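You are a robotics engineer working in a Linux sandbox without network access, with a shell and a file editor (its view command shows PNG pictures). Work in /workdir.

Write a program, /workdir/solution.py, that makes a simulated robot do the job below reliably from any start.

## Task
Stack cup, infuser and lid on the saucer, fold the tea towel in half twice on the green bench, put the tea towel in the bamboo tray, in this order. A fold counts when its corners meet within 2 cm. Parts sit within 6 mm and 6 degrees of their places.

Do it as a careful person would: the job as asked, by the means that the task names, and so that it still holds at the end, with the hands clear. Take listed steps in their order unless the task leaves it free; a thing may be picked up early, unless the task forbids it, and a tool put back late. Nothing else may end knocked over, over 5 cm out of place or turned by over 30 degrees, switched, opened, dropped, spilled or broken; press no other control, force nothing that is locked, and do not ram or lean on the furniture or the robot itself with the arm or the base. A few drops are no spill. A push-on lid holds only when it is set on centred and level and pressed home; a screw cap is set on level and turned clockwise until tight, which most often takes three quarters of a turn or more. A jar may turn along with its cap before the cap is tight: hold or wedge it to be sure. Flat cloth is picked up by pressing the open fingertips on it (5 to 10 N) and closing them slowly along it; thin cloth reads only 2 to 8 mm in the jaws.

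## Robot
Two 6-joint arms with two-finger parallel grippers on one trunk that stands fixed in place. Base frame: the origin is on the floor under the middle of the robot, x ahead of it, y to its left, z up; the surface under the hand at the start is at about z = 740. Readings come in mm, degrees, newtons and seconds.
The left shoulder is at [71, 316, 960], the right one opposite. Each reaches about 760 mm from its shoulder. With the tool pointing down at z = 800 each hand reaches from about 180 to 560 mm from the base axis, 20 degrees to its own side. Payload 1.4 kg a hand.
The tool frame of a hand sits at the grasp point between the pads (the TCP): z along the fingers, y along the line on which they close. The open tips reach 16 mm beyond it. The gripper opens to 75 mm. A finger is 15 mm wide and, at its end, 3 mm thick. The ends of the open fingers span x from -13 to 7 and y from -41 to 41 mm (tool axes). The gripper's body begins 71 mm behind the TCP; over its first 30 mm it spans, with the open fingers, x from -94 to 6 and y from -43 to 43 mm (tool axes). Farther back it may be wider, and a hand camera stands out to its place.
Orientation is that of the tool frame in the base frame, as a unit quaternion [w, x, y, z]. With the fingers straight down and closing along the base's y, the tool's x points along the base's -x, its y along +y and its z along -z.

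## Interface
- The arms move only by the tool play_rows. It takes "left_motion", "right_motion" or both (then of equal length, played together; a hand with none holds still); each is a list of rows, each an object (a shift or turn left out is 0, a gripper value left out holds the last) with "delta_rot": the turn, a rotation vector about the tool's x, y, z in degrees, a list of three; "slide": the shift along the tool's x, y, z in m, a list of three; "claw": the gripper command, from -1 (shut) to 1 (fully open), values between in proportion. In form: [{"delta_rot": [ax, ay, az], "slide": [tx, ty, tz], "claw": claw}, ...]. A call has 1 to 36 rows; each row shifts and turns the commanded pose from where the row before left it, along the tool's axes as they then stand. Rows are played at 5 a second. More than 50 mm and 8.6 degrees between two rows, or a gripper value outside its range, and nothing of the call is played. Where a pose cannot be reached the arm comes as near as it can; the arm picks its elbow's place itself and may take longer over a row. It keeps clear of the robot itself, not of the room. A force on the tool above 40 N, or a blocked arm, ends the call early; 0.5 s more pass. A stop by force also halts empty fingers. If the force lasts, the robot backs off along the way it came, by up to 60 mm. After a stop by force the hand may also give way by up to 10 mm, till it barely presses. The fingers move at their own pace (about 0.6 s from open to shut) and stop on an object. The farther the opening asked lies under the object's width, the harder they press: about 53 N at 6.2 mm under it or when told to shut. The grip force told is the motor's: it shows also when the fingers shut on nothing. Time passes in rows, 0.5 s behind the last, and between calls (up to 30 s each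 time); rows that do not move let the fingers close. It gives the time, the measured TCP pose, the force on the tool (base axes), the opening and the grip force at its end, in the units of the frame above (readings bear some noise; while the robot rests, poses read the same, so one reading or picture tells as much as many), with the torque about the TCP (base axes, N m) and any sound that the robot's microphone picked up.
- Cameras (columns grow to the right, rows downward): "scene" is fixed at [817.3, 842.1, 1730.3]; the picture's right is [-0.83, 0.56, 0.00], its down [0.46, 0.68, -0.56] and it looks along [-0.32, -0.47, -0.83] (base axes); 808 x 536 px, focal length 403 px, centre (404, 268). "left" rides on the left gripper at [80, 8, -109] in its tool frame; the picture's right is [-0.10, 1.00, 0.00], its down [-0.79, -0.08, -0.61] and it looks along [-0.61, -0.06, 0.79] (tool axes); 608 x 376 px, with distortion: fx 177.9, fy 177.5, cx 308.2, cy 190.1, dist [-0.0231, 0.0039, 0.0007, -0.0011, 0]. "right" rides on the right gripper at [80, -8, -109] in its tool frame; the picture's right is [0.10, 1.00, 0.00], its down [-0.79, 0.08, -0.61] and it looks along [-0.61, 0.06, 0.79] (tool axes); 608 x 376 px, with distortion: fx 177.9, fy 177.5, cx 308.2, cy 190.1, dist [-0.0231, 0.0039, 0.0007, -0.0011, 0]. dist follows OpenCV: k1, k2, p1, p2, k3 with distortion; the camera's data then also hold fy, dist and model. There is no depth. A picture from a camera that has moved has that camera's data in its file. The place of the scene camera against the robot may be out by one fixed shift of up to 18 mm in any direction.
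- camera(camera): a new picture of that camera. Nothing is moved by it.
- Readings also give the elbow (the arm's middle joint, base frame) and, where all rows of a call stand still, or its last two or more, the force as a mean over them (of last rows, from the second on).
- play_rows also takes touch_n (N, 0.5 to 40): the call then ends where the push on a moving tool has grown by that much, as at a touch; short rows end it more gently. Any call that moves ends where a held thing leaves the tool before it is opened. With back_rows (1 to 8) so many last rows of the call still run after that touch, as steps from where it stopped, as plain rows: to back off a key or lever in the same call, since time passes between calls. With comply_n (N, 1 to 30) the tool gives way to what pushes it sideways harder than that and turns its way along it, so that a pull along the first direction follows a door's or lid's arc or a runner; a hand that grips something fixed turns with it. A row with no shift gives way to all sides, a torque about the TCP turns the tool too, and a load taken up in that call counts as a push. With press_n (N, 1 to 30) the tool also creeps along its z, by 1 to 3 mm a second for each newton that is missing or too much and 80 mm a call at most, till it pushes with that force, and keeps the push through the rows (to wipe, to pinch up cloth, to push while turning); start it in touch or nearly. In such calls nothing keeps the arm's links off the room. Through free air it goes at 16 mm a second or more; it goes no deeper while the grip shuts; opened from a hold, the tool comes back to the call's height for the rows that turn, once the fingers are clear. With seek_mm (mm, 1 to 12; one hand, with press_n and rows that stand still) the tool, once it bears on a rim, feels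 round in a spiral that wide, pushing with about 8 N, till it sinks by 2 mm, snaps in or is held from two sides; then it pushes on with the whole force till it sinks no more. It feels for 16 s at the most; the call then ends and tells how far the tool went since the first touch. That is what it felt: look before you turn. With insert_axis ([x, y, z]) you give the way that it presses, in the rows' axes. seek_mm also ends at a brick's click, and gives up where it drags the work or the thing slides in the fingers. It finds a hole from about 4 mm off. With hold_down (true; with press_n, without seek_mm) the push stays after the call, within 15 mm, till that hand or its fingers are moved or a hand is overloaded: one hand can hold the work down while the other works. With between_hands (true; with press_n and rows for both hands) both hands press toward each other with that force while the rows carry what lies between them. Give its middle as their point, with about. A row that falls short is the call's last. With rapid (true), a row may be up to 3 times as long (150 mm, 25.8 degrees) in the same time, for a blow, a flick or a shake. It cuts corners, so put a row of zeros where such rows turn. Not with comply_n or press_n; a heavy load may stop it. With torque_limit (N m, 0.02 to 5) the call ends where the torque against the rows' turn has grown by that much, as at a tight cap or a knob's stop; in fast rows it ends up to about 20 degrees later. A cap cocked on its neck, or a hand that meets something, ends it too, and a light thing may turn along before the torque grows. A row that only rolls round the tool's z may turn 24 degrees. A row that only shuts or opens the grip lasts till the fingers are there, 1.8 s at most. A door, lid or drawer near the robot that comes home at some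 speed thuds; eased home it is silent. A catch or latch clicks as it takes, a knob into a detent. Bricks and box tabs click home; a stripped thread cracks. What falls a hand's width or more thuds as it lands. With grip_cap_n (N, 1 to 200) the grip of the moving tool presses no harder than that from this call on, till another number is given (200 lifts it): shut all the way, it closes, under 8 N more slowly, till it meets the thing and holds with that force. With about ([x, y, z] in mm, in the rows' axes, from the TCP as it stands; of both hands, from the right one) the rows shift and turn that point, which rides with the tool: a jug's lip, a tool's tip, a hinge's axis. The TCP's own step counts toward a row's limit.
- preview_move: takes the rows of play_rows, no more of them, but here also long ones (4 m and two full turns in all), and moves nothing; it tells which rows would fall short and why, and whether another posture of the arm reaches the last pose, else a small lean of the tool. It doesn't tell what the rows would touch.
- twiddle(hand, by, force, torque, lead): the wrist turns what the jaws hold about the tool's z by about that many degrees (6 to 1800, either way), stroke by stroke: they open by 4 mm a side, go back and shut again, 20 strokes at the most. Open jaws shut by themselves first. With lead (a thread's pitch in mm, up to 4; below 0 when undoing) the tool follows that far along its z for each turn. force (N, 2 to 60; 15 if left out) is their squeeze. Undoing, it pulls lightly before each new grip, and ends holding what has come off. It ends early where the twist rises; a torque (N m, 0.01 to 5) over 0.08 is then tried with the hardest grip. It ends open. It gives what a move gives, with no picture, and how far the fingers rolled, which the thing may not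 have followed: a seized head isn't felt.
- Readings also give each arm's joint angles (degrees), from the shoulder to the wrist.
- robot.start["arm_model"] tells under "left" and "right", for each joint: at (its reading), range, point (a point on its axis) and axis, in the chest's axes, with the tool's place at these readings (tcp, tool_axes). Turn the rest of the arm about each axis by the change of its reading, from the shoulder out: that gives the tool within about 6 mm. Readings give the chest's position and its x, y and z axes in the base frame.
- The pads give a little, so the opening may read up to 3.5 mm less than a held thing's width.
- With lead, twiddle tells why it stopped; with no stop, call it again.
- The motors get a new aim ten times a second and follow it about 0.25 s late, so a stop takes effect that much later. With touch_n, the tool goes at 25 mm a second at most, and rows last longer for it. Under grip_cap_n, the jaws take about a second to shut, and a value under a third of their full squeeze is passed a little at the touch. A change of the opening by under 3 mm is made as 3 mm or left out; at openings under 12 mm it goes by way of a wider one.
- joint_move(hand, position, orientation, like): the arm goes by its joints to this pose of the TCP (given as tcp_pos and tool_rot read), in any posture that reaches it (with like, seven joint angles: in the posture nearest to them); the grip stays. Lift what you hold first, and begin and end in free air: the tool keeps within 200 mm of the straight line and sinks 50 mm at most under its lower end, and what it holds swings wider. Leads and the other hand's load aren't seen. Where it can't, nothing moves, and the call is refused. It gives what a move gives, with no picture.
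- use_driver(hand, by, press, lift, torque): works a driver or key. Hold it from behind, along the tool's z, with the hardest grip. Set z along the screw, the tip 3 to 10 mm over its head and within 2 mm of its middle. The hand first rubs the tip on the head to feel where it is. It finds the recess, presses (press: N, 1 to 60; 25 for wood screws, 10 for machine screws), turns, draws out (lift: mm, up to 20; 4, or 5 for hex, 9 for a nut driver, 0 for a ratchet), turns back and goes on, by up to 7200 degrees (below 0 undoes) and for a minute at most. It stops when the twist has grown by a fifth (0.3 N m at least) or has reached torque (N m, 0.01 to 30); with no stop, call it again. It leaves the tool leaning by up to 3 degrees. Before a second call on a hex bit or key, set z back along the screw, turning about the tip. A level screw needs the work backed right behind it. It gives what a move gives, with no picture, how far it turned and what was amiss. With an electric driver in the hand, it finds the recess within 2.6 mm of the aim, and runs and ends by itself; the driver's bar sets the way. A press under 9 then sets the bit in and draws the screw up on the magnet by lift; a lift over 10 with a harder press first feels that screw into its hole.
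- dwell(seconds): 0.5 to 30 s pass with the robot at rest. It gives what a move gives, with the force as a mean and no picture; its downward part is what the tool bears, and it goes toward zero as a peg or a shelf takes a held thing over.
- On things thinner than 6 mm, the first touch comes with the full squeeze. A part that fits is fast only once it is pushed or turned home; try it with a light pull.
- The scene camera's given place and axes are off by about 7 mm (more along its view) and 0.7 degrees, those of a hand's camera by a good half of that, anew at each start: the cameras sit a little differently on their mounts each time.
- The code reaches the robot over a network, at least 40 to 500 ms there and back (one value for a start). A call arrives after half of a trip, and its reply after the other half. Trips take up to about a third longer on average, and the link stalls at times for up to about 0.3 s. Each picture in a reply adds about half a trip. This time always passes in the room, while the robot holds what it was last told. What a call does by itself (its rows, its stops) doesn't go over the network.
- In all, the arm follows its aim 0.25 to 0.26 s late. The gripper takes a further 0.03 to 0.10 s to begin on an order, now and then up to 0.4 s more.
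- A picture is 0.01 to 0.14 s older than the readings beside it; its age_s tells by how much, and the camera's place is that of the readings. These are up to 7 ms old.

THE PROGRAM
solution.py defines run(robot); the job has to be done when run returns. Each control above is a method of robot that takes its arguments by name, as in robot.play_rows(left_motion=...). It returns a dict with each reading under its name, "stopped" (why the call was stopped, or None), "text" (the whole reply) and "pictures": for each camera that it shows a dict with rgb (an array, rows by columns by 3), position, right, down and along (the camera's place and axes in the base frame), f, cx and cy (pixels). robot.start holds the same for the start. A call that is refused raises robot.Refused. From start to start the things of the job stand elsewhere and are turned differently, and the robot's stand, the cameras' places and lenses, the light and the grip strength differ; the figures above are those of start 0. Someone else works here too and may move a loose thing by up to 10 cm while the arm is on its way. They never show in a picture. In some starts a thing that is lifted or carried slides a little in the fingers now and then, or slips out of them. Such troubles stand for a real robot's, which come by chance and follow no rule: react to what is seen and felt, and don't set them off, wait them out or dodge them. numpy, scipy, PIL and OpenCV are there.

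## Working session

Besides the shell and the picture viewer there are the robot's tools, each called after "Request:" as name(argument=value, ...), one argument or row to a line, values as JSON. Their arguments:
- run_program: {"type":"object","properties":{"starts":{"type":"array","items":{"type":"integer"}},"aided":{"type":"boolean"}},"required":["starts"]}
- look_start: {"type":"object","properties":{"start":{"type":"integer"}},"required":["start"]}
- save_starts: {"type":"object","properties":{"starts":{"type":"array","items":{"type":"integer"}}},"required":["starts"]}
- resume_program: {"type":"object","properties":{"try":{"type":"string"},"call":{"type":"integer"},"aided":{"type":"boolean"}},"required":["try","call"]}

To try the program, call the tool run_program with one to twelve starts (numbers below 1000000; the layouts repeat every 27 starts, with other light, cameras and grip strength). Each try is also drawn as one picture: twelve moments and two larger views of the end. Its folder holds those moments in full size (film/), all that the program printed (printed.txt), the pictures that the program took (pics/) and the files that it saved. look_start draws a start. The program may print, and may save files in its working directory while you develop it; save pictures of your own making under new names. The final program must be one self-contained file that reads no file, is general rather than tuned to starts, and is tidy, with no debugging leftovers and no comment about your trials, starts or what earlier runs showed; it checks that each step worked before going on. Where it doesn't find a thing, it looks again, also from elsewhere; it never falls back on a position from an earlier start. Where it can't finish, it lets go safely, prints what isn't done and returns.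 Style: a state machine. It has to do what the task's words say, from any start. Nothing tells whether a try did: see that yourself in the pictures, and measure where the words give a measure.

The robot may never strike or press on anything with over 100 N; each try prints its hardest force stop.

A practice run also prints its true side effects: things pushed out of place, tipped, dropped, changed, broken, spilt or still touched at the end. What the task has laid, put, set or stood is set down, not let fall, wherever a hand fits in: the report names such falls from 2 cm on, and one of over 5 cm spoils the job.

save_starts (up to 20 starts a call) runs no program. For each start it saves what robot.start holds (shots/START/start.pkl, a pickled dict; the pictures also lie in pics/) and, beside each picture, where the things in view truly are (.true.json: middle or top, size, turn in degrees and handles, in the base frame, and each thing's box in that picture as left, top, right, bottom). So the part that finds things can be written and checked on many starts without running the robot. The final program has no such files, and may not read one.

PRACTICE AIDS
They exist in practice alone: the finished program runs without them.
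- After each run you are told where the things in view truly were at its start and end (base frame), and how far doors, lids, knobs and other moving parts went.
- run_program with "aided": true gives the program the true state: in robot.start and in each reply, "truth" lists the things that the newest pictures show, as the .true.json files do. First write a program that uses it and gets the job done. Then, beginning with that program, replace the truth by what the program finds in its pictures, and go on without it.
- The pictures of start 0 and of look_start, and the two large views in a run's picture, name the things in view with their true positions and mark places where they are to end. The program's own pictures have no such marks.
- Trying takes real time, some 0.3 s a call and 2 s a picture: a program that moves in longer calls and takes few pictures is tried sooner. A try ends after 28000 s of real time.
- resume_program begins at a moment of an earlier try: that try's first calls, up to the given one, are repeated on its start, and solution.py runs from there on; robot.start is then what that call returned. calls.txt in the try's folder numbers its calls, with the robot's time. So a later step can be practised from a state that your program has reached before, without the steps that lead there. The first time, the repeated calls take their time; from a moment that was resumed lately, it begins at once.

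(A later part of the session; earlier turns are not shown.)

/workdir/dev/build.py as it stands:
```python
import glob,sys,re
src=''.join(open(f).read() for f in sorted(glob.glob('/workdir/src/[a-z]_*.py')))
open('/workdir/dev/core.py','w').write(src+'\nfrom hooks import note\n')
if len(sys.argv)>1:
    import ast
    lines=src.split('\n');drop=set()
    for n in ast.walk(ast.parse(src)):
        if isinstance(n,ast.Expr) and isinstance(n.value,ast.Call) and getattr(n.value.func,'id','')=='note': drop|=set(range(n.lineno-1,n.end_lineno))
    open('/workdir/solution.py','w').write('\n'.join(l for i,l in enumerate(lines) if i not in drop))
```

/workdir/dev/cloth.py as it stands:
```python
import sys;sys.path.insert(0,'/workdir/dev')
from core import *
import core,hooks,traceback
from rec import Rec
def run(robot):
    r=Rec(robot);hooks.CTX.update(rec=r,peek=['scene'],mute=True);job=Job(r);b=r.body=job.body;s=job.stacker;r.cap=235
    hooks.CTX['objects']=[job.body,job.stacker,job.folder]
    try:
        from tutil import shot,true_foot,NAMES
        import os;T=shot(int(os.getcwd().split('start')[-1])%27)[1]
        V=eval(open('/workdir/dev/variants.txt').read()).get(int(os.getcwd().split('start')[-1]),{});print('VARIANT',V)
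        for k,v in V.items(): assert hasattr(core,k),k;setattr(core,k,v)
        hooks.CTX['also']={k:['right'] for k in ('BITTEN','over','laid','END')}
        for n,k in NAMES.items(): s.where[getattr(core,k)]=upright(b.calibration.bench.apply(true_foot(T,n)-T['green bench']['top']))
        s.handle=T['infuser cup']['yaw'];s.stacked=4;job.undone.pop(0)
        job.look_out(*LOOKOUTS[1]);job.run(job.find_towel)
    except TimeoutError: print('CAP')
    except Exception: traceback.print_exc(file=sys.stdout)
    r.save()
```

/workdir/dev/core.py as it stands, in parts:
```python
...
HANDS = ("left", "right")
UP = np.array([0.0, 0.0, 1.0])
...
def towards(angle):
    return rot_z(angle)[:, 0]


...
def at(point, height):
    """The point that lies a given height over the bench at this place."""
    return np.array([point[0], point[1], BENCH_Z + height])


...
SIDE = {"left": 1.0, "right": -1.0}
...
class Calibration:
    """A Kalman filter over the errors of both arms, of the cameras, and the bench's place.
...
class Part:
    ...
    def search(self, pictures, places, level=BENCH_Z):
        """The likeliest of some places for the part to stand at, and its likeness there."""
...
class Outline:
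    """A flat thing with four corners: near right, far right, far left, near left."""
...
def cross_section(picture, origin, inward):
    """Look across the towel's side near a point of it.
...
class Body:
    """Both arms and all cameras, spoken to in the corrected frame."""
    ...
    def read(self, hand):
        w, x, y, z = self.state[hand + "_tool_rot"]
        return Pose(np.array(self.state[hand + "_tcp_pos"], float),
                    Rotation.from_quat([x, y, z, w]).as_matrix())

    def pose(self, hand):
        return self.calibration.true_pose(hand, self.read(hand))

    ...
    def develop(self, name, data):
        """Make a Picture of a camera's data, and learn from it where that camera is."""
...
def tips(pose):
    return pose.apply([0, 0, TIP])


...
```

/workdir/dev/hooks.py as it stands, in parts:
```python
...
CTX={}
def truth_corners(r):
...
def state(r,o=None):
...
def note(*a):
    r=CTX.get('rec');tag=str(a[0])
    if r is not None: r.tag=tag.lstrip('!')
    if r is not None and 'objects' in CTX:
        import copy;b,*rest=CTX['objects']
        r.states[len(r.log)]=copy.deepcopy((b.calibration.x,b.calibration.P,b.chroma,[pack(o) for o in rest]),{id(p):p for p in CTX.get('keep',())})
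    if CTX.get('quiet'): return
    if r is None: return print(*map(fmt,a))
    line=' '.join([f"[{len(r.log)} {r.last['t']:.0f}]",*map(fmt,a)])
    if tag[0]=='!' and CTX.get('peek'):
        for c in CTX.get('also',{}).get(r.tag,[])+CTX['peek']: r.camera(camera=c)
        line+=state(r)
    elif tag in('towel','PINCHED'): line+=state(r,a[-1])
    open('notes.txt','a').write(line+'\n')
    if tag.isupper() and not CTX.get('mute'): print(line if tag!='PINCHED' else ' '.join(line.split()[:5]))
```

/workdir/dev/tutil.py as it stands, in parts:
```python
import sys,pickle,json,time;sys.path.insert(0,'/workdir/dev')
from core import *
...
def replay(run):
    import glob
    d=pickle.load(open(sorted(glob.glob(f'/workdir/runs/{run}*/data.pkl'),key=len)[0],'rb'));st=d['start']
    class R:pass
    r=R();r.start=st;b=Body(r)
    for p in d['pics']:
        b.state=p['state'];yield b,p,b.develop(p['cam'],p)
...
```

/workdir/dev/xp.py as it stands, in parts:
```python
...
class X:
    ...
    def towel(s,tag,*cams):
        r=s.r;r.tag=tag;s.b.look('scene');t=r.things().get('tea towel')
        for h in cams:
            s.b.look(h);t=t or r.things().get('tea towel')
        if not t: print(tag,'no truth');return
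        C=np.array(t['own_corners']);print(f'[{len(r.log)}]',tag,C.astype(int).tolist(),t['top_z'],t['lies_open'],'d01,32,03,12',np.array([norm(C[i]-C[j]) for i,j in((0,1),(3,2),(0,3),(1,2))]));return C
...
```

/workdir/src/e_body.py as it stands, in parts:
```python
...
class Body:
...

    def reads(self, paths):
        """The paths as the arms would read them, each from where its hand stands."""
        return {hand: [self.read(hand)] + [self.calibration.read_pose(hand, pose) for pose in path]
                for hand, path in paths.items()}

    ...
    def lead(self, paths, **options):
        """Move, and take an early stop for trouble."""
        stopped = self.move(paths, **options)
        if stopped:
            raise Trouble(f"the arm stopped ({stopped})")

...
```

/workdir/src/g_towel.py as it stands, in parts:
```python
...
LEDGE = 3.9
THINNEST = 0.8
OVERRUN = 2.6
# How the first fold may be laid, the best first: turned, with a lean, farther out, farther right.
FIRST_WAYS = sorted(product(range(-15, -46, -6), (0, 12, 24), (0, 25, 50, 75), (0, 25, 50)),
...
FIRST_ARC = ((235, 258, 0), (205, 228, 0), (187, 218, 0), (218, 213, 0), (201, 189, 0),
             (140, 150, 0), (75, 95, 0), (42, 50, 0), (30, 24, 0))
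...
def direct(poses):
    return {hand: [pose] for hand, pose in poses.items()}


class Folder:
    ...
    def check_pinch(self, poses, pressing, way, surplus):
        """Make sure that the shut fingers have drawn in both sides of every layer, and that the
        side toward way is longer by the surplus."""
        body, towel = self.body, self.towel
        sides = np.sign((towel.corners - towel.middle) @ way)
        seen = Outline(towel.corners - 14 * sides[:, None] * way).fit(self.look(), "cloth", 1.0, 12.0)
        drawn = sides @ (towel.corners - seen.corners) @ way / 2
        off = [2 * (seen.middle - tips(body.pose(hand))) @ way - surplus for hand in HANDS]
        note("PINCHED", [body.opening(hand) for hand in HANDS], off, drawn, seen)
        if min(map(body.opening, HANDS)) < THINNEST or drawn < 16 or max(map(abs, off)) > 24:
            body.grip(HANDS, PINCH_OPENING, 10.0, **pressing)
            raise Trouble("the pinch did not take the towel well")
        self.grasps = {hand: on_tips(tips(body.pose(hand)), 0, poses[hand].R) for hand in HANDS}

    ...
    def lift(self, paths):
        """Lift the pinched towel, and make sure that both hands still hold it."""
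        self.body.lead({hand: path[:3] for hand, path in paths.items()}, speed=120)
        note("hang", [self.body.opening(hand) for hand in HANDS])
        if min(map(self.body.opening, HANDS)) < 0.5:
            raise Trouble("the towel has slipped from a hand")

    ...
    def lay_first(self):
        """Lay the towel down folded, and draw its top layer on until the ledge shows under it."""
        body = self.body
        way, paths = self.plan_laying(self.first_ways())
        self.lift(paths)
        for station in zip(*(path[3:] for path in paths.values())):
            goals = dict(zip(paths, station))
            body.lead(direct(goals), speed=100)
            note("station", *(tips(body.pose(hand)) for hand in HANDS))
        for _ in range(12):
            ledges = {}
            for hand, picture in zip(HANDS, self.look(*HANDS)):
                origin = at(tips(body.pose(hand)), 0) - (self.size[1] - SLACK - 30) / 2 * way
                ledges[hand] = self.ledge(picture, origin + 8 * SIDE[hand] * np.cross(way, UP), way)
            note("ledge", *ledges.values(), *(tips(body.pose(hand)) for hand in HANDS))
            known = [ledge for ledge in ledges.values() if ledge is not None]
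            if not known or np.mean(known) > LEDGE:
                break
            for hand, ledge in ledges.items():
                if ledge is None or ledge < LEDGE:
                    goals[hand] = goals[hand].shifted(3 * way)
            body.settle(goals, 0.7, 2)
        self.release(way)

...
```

View /tmp/b.png

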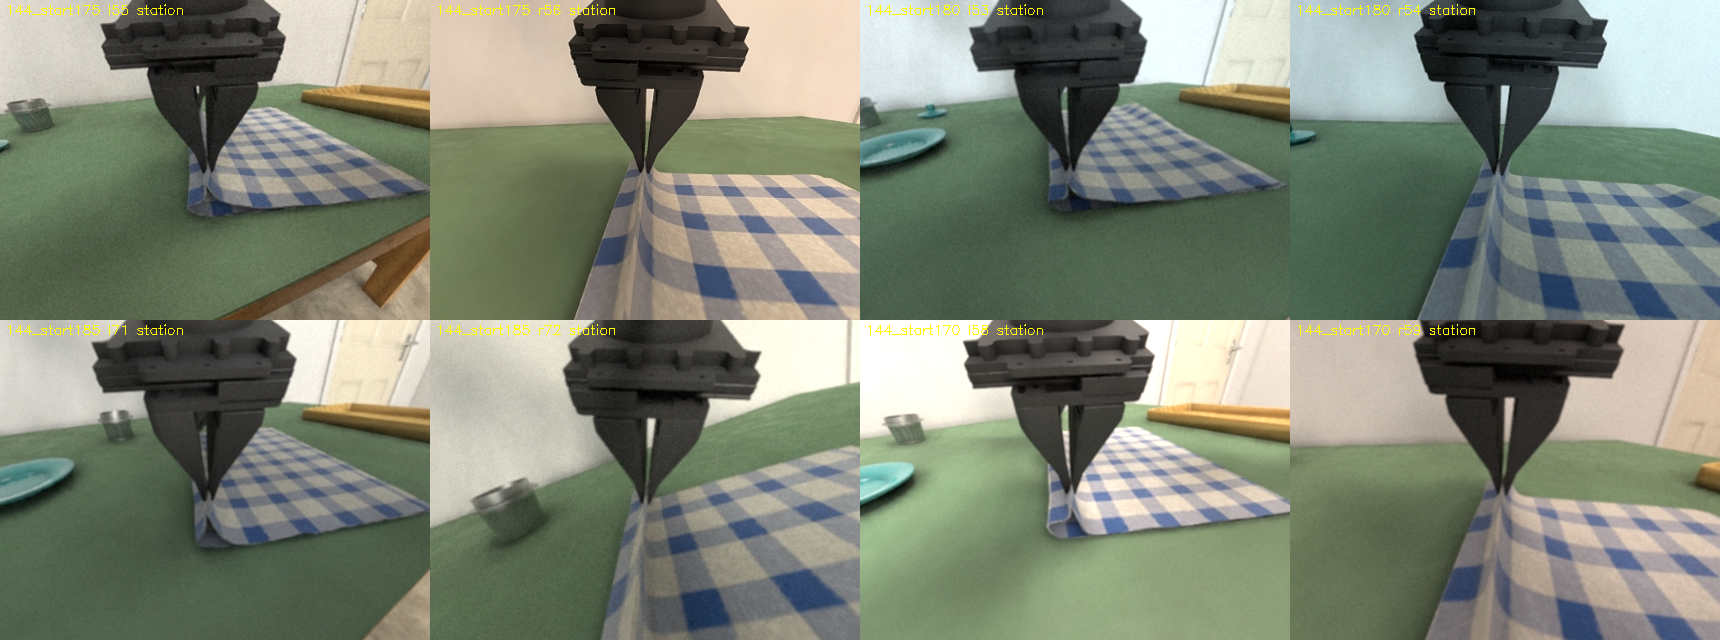

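View /tmp/a.png

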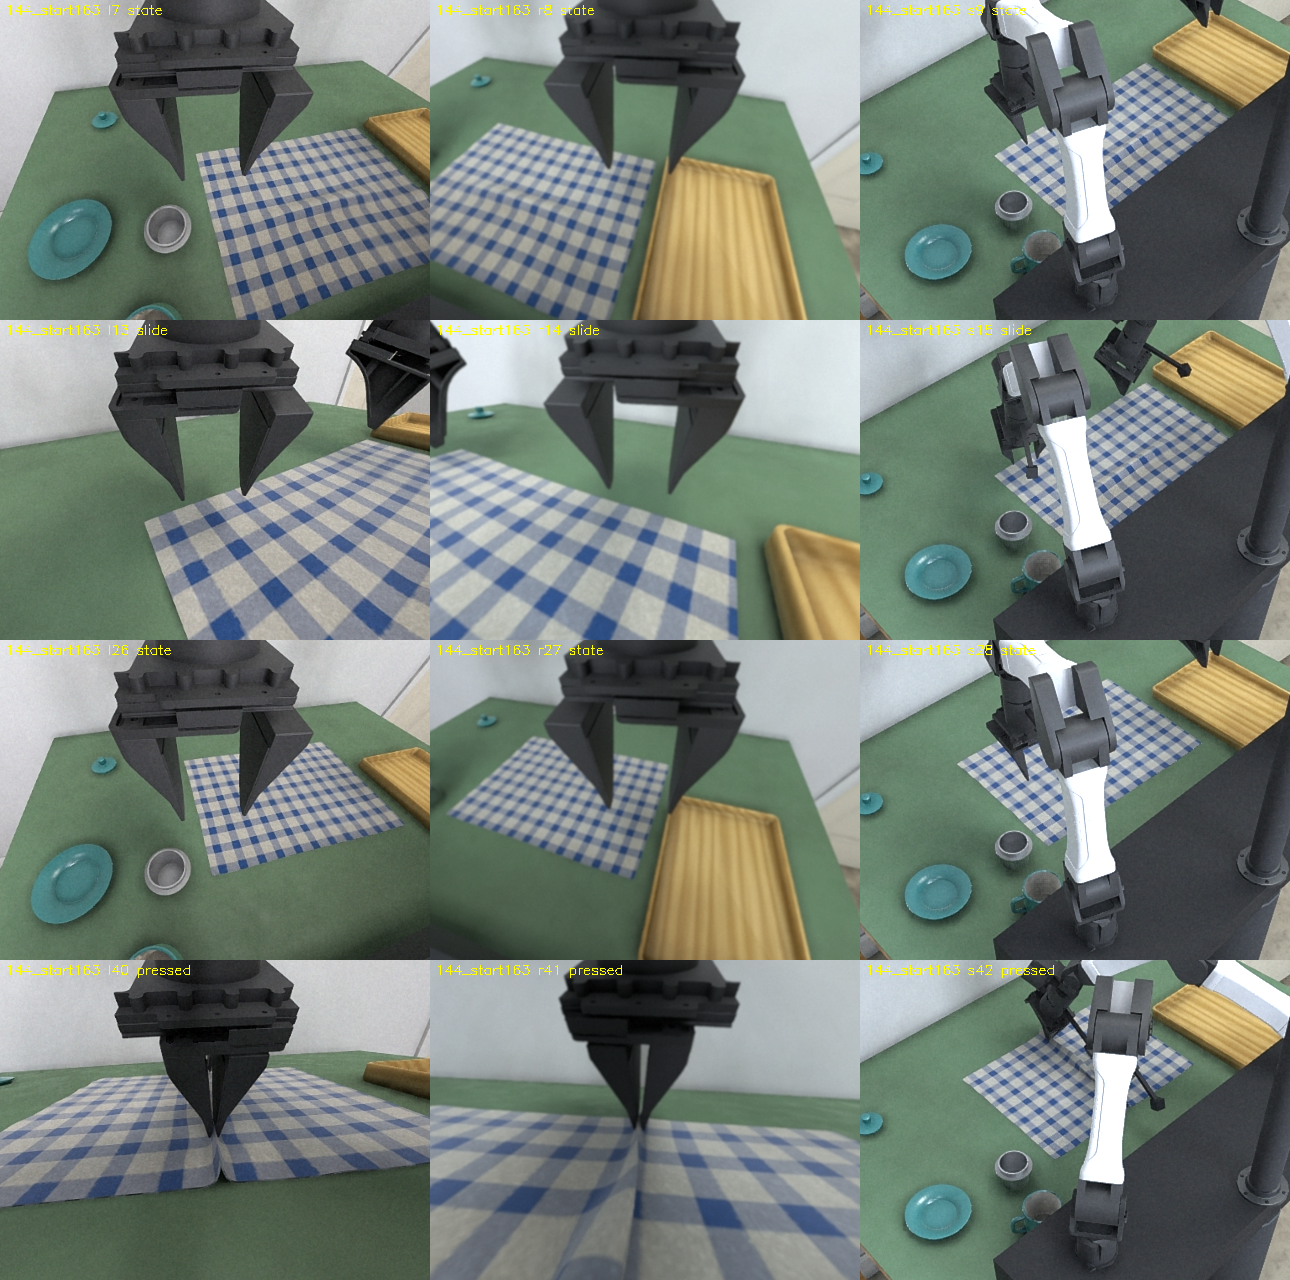

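```bash
cd /workdir; python3 - <<'E'
import re,glob,numpy as np,pickle
for d in sorted(glob.glob('runs/144_*')+glob.glob('runs/139_*')+glob.glob('runs/138_*')):
    N=open(d+'/notes.txt').read().split('\n')
    k=[int(l.split()[0][1:]) for l in N if ' hang ' in l]
    if not k: continue
    T={int(l.split()[0]):float(l.split()[1]) for l in open(d+'/calls.txt') if l[0].isdigit()}
    k=k[0];L=[l.split()[3:5] for l in N if ' ledge ' in l]
    H=[re.search('HALF[^y]*',l).group() for l in N if 'FOUND 1' in l and 'HALF' in l][:1]
    pk=[int(l.split()[0][1:]) for l in N if 'PINCHED' in l and int(l.split()[0][1:])<k][-1]
    print(d[5:].replace('_start','/'),'cam %.2f'%np.median([T[i]-T[i-1] for i in (3,7,8,9,pk,pk-1,pk-2) if i-1 in T]),[round(T[i]-T[i-1],1) for i in range(k,k+5)],L[:1],len(L),H)
E
```

```text
138/108 cam 0.40 [4.1, 1.3, 1.3, 1.1, 1.2] [] 0 ['HALF [2,-3,1] [1,3,1] ']
138/111 cam 0.20 [4.2, 1.1, 1.0, 1.0, 1.0] [] 0 ['HALF [1,4,2] [0,9,2] ']
138/114 cam 0.20 [3.8, 1.0, 1.1, 1.1, 1.0] [] 0 ['HALF [0,8,2] [-2,7,2] ']
138/117 cam 0.10 [4.2, 1.0, 1.0, 1.1, 1.0] [] 0 ['HALF [1,7,2] [-1,8,2] ']
138/121 cam 0.20 [3.9, 1.1, 1.0, 1.1, 1.0] [] 0 ['HALF [2,6,2] [1,8,1] ']
138/122 cam 0.50 [4.2, 1.5, 1.2, 1.2, 1.3] [] 0 ['HALF [0,7,2] [-1,7,2] ']
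138/130 cam 0.30 [4.4, 1.3, 1.1, 1.1, 1.4] [] 0 ['HALF [3,5,2] [3,10,1] ']
138/131 cam 0.60 [3.8, 1.6, 1.3, 1.3, 1.4] [] 0 ['HALF [-1,10,2] [-4,12,2] ']
139/135 cam 0.20 [4.0, 1.3, 1.0, 1.2, 1.0] [['0.35', '0.02']] 7 ['HALF [3,8,2] [1,9,2] ']
139/136 cam 0.20 [3.8, 1.0, 1.0, 1.0, 1.0] [['0.87', '6.03']] 6 ['HALF [0,3,2] [0,10,2] ']
139/137 cam 0.70 [4.6, 1.7, 1.4, 1.4, 1.4] [['0.79', '2.74']] 5 ['HALF [2,7,2] [-1,8,2] ']
139/140 cam 0.10 [4.2, 1.0, 1.0, 0.9, 1.0] [['1.09', '6.62']] 6 ['HALF [0,3,2] [1,11,1] ']
139/143 cam 0.20 [3.8, 1.0, 1.0, 1.0, 1.0] [['0.34', '3.16']] 10 ['HALF [1,9,2] [1,16,2] ']
139/144 cam 0.70 [4.4, 1.4, 1.3, 1.5, 1.4] [['5.18', '6.82']] 1 ['HALF [0,7,2] [-2,7,2] ']
139/145 cam 0.10 [4.3, 1.0, 0.9, 1.0, 1.1] [['0.63', 'None']] 6 ['HALF [2,7,2] [0,8,2] ']
139/148 cam 0.30 [4.0, 1.3, 1.1, 1.1, 1.2] [['1.23', '0.61']] 6 ['HALF [1,7,2] [1,8,1] ']
139/152 cam 0.10 [4.0, 1.1, 1.1, 1.3, 1.0] [['0.85', '1.56']] 7 ['HALF [4,6,2] [1,10,2] ']
139/154 cam 0.40 [3.8, 1.2, 1.2, 1.2, 1.3] [['1.35', '1.85']] 6 ['HALF [0,7,2] [-2,7,2] ']
139/158 cam 0.10 [3.5, 1.0, 1.1, 1.2, 1.0] [['2.32', '1.35']] 3 ['HALF [2,8,2] [-7,49,2] ']
139/160 cam 0.50 [4.0, 1.3, 1.3, 1.2, 1.3] [['1.07', '1.82']] 6 ['HALF [1,8,2] [-1,6,2] ']
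144/162 cam 0.40 [4.2, 1.4, 1.2, 1.2, 1.2] [['0.02', '1.62']] 6 ['HALF [2,8,2] [0,10,2] ']
144/163 cam 0.10 [4.0, 1.2, 0.9, 1.0, 1.0] [['-1.83', '3.39']] 7 ['HALF [29,-21,0] [28,17,0] ']
144/166 cam 0.60 [4.4, 1.5, 1.3, 1.3, 1.4] [['1.30', '2.82']] 7 ['HALF [0,7,2] [-1,8,2] ']
144/170 cam 0.40 [3.9, 1.6, 1.2, 1.3, 1.2] [['1.33', '1.02']] 7 ['HALF [3,6,2] [0,6,2] ']
144/171 cam 0.50 [4.3, 1.4, 1.4, 1.4, 1.3] [['1.13', '1.66']] 6 ['HALF [3,6,2] [1,7,1] ']
144/172 cam 0.10 [4.2, 1.0, 1.0, 1.0, 1.0] [['1.89', '2.91']] 6 ['HALF [1,5,2] [0,8,2] ']
144/175 cam 0.20 [3.9, 1.3, 1.0, 1.0, 1.1] [['-9.38', '-8.53']] 6 ['HALF [2,38,2] [2,41,1] ']
144/180 cam 0.10 [3.6, 1.1, 1.0, 1.1, 0.9] [['24.61', '3.00']] 1 ['HALF [2,21,2] [-3,-2,0] ']
144/181 cam 0.20 [3.7, 1.2, 1.0, 1.1, 1.1] [['-2.08', '5.01']] 7 ['HALF [-2,9,1] [-4,5,2] ']
144/183 cam 0.50 [3.7, 1.2, 1.3, 1.2, 1.3] [['1.32', '2.29']] 5 ['HALF [-4,11,2] [-6,6,2] ']
144/185 cam 0.70 [4.0, 1.4, 1.4, 1.3, 1.4] [['7.00', '18.13']] 1 ['HALF [0,10,2] [-1,14,2] ']
144/188 cam 0.10 [3.5, 1.0, 1.1, 1.0, 0.9] [['-1.07', '3.90']] 9 ['HALF [0,9,2] [-2,8,2] ']
```

```bash
cd /workdir; cat dev/tutil.py | head -60; cat > /tmp/le.py <<'E'
import sys,glob,re;sys.path.insert(0,'/workdir/dev')
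from tutil import *
import core
for d in sorted(glob.glob('/workdir/runs/144_*')+glob.glob('/workdir/runs/139_*')):
    D=pickle.load(open(d+'/data.pkl','rb'));N=open(d+'/notes.txt').read().split('\n')
    w=[l.split()[3:] for l in N if ' way ' in l];way=towards(90+float(w[-1][0]))
    ks=[int(l.split()[0][1:]) for l in N if ' ledge ' in l];o=''
    for k in (ks[0],ks[-1]):
      o+=' |'
      for p in D['pics']:
        if p['call'] in (k-1,k):
            b=Body.__new__(Body);b.state=p['state'];b.chroma=dict(p['chroma']);b.calibration=Calibration([0,0]);b.calibration.x=p['x'].copy();b.calibration.P=p['P'].copy()
            h=p['cam'];pic=b.develop(h,p);origin=at(tips(b.pose(h)),0)-196.5*way+8*SIDE[h]*np.cross(way,UP)
            e=cross_section(pic,origin,way)[0];c=None if e is None else cross_section(pic,origin+e*way,way)
            o+=f' {h[0]} None' if e is None or c[1] is None else f' {h[0]} e{e:5.1f}{c[0]:+.0f} p{(c[1]-8)%39.5-10:5.1f}'
    H=[re.search('HALF[^y]*',l).group() for l in N if 'FOUND 1' in l and 'HALF' in l][:1]
    print(d[14:].replace('_start','/'),o,H)
E
python3 /tmp/le.py
```

```text
import sys,pickle,json,time;sys.path.insert(0,'/workdir/dev')
from core import *
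np.set_printoptions(precision=2,suppress=True,linewidth=200)
def campose(p):
    u,_,v=np.linalg.svd(np.c_[p['right'],p['down'],p['along']]);return Pose(np.array(p['position']),u@v)
def readpose(st,h,p=None):
    R=Rotation.from_quat(st[h+'_tool_rot'],scalar_first=True).as_matrix()
    return Pose(np.array(st[h+'_tcp_pos']),R)
def shot(s):
    d=pickle.load(open(f'/workdir/shots/{s}/start.pkl','rb'));T={}
    for c in['scene','left','right']:
        T.update({x['name']:x for x in json.load(open(f'/workdir/shots/{s}/pics/000_{c}.true.json'))['things']})
    return d,T
def tr(r):
    t=r['truth'] if isinstance(r,dict) and 'truth' in r else r;t=t['things'] if isinstance(t,dict) and 'things' in t else t
    return {x['name']:x for x in t}
def grid(ims,cols,name='/tmp/a.png',k=1):
    ims=[np.clip(i,0,255).astype(np.uint8) for i in ims];h=max(i.shape[0] for i in ims);w=max(i.shape[1] for i in ims)
    ims=[np.pad(i if i.ndim==3 else np.dstack([i]*3),((0,h-i.shape[0]),(0,w-i.shape[1]),(0,0))) for i in ims]
    while len(ims)%cols: ims.append(ims[0]*0)
    m=np.vstack([np.hstack(ims[i:i+cols]) for i in range(0,len(ims),cols)])
    if k!=1: m=cv2.resize(m,None,fx=k,fy=k,interpolation=cv2.INTER_AREA if k<1 else cv2.INTER_CUBIC)
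    cv2.imwrite(name,m[...,::-1])
def dots(im,uv,col=(255,0,0),r=1):
    for u in np.reshape(uv,(-1,2)): cv2.circle(im,(int(round(np.clip(u[0],-999,9999))),int(round(np.clip(u[1],-999,9999)))),r,col,-1)
NAMES={'saucer':'SAUCER','infuser cup':'CUP','cup lid':'LID','steel infuser':'INFUSER'}
def true_foot(T,n):
    c=np.array(T[n]['centre'],float);c[2]=T[n]['foot_top_z'][0]
    return c-15*towards(T[n]['yaw']) if n=='infuser cup' else c
def replay(run):
    import glob
    d=pickle.load(open(sorted(glob.glob(f'/workdir/runs/{run}*/data.pkl'),key=len)[0],'rb'));st=d['start']
    class R:pass
    r=R();r.start=st;b=Body(r)
    for p in d['pics']:
        b.state=p['state'];yield b,p,b.develop(p['cam'],p)
def overlay(P,part,pose,k=4,half=70,reach=3,true=None):
    c=P.project(pose.apply([[0,0,part.height/2]]))[0].astype(int);o=c-half
    im=np.pad(np.clip(P.rgb*1.3,0,255).astype(np.uint8),((200,200),(200,200),(0,0)))[o[1]+200:o[1]+200+2*half,o[0]+200:o[0]+200+2*half]
    im=cv2.resize(im,None,fx=k,fy=k,interpolation=cv2.INTER_CUBIC);f=lambda uv:(uv-o+.5)*k-.5
    dots(im,f(P.project(pose.apply(part.contour(P,pose)))),(255,255,0),1)
    if part.mouth: dots(im,f(P.project(pose.apply(rings(part.mouth,step=2)))),(255,255,0),1)
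    dots(im,f(part.edges(P,pose,reach)[1]),(255,0,0),1)
    return np.ascontiguousarray(im[::-1,::-1])
139/135  | l e  1.0+0 p  0.3 r e  0.4-0 p -1.1 | l e -6.6-0 p  6.3 r e -1.6+0 p  6.1 ['HALF [3,8,2] [1,9,2] ']
139/136  | l e  6.3+0 p  0.8 r e  9.1-0 p  6.0 | l e -2.6-0 p  2.1 r e  9.0-0 p  5.9 ['HALF [0,3,2] [0,10,2] ']
139/137  | l e  0.9+0 p  0.8 r e  0.1-0 p  2.0 | l e -6.2-0 p  5.5 r e -3.7+0 p  6.3 ['HALF [2,7,2] [-1,8,2] ']
139/140  | l e  9.2-0 p  1.1 r e 14.7-3 p  6.8 | l e -3.6+0 p  2.1 r e 16.3-4 p  6.8 ['HALF [0,3,2] [1,11,1] ']
139/143  | l e  7.2+0 p  0.3 r e-15.6-1 p  3.0 | l e -3.6-0 p  7.3 r e -6.2+0 p  9.6 ['HALF [1,9,2] [1,16,2] ']
139/144  | l e  3.3-0 p  5.2 r e  0.1+0 p  6.8 | l e  3.3-0 p  5.2 r e  0.1+0 p  6.8 ['HALF [0,7,2] [-2,7,2] ']
139/145  | l e  5.4+0 p  0.6 r e-14.8+4 p  1.8 | l e -4.9-0 p  4.4 r e -2.5+0 p  4.8 ['HALF [2,7,2] [0,8,2] ']
139/148  | l e -0.6+0 p  1.2 r e -0.7+0 p  0.6 | l e -6.3-0 p  5.7 r e -3.0+0 p  6.0 ['HALF [1,7,2] [1,8,1] ']
139/152  | l e  7.8-0 p  0.9 r e  4.0-0 p  1.6 | l e -3.0-0 p  4.2 r e -6.3+0 p  8.0 ['HALF [4,6,2] [1,10,2] ']
139/154  | l e  2.5+0 p  1.3 r e  3.6-0 p  1.9 | l e -2.8-0 p  5.3 r e  0.0+0 p  4.9 ['HALF [0,7,2] [-2,7,2] ']
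139/158  | l e  1.7-0 p  2.3 r e-13.7-1 p  1.4 | l e -4.5-0 p  5.9 r e-15.0-0 p  2.8 ['HALF [2,8,2] [-7,49,2] ']
139/160  | l e  2.0+0 p  1.1 r e  5.6-0 p  1.8 | l e -3.5+0 p  5.3 r e -3.7+0 p  5.4 ['HALF [1,8,2] [-1,6,2] ']
144/162  | l e -0.0-0 p  0.0 r e -0.1+0 p  1.1 | l e -6.0+0 p  5.9 r e -5.3+1 p  7.4 ['HALF [2,8,2] [0,10,2] ']
144/163  | l e 20.1+0 p -1.9 r e 15.2-0 p  3.4 | l e 13.1-0 p -0.4 r e 12.8-0 p  8.2 ['HALF [29,-21,0] [28,17,0] ']
144/166  | l e  4.7-0 p  1.3 r e  0.3+0 p  2.8 | l e -3.2+0 p  4.0 r e -6.6-0 p  7.1 ['HALF [0,7,2] [-1,8,2] ']
144/170  | l e  4.0+0 p  1.3 r e -0.8+0 p  1.0 | l e -3.9-0 p  3.8 r e -2.3+0 p  4.5 ['HALF [3,6,2] [0,6,2] ']
144/171  | l e  6.1+0 p  1.1 r e  2.5-0 p  1.7 | l e -1.2+0 p  4.1 r e -4.8+0 p  5.9 ['HALF [3,6,2] [1,7,1] ']
144/172  | l e  9.2-0 p  1.9 r e 11.6-1 p  2.9 | l e -3.4+0 p  3.4 r e -3.0+0 p  4.8 ['HALF [1,5,2] [0,8,2] ']
144/175  | l e  6.8+0 p -9.4 r e  9.6-0 p -8.5 | l e -4.7+0 p  1.5 r e -5.2+0 p  7.1 ['HALF [2,38,2] [2,41,1] ']
144/180  | l e 12.7+0 p 24.6 r e-10.7-0 p  3.0 | l e 12.7+0 p 24.6 r e-10.7-0 p  3.0 ['HALF [2,21,2] [-3,-2,0] ']
144/181  | l e  7.5+0 p -2.1 r e-10.0+0 p  5.0 | l e -3.2-0 p  5.2 r e -1.5+0 p  3.0 ['HALF [-2,9,1] [-4,5,2] ']
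144/183  | l e  1.0-0 p  1.3 r e  8.8+0 p  2.3 | l e -6.2-0 p  7.7 r e -2.7-0 p  5.7 ['HALF [-4,11,2] [-6,6,2] ']
144/185  | l e  1.6-0 p  7.0 r e -5.6-0 p 18.1 | l e  1.6-0 p  7.0 r e -5.6-0 p 18.1 ['HALF [0,10,2] [-1,14,2] ']
144/188  | l e  5.9+0 p -1.1 r e -3.3+0 p  3.9 | l e -4.6-0 p  6.0 r e -4.1-0 p  5.8 ['HALF [0,9,2] [-2,8,2] ']
```

```bash
cd /workdir; python3 - <<'E'
p='src/g_towel.py';s=open(p).read()
s=s.replace('''        self.lift(paths)
        for station in zip(*(path[3:] for path in paths.values())):
            goals = dict(zip(paths, station))
            body.lead(direct(goals), speed=100)
            note("station", *(tips(body.pose(hand)) for hand in HANDS))
''','''        self.lift(paths)
        body.rest(SWING_TIME)
        note("!station", *(tips(body.pose(hand)) for hand in HANDS))
        for station in zip(*(path[3:] for path in paths.values())):
            goals = dict(zip(paths, station))
            body.lead(direct(goals), speed=100)
            note("!station", *(tips(body.pose(hand)) for hand in HANDS))
''')
s=s.replace("THINNEST = 0.8\n","THINNEST = 0.8\nSWING_TIME = 2.5\n")
s=s.replace("seen = Outline(towel.corners - 14 * sides[:, None] * way)","seen = Outline(towel.corners - 17 * sides[:, None] * way)")
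s=s.replace("or max(map(abs, off)) > 24:","or max(map(abs, off)) > 40:")
open(p,'w').write(s)
p='src/e_body.py';s=open(p).read()
s=s.replace('''    def reads(self, paths):''','''    def rest(self, seconds):
        self.state = self.robot.dwell(seconds=seconds)

    def reads(self, paths):''')
open(p,'w').write(s)
p='dev/hooks.py';s=open(p).read()
s=s.replace("        line+=state(r)\n","        line+=state(r) if r.tag!='station' else ' '+str(np.round(truth_corners(r)[0],1).tolist()).replace(' ','')\n")
s=s.replace("    if tag.isupper() and not","    if tag=='!FOUND' and a[1]==CTX.get('stop'): raise TimeoutError\n    if tag.isupper() and not")
open(p,'w').write(s)
p='dev/cloth.py';s=open(p).read()
s=s.replace(";print('VARIANT',V)",";print('VARIANT',V.pop('name',''));hooks.CTX['stop']=V.pop('STOP',None)")
open(p,'w').write(s)
tail=((140,150,0),(75,95,0),(42,50,0),(30,24,0))
A={'A':((235,258,0),(205,228,0),(187,218,0),(218,213,0),(201,189,0))+tail,
   'B':((235,258,0),(205,232,0),(187,222,0),(222,220,0),(203,194,0))+tail,
   'C':((235,258,0),(200,228,0),(183,217,0),(220,225,0),(200,196,0))+tail}
V={}
for k,ss in {'A':(175,180,158,172),'B':(188,181,140,152),'C':(145,163,136,143)}.items():
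    for st in ss: V[st]=dict(name=k,FIRST_ARC=A[k],STOP=1)
open('dev/variants.txt','w').write(repr(V))
E
python3 dev/build.py; grep -n "dwell" src/*.py dev/x*.py | head -3
```

```text
src/e_body.py:125:        self.state = self.robot.dwell(seconds=seconds)
```

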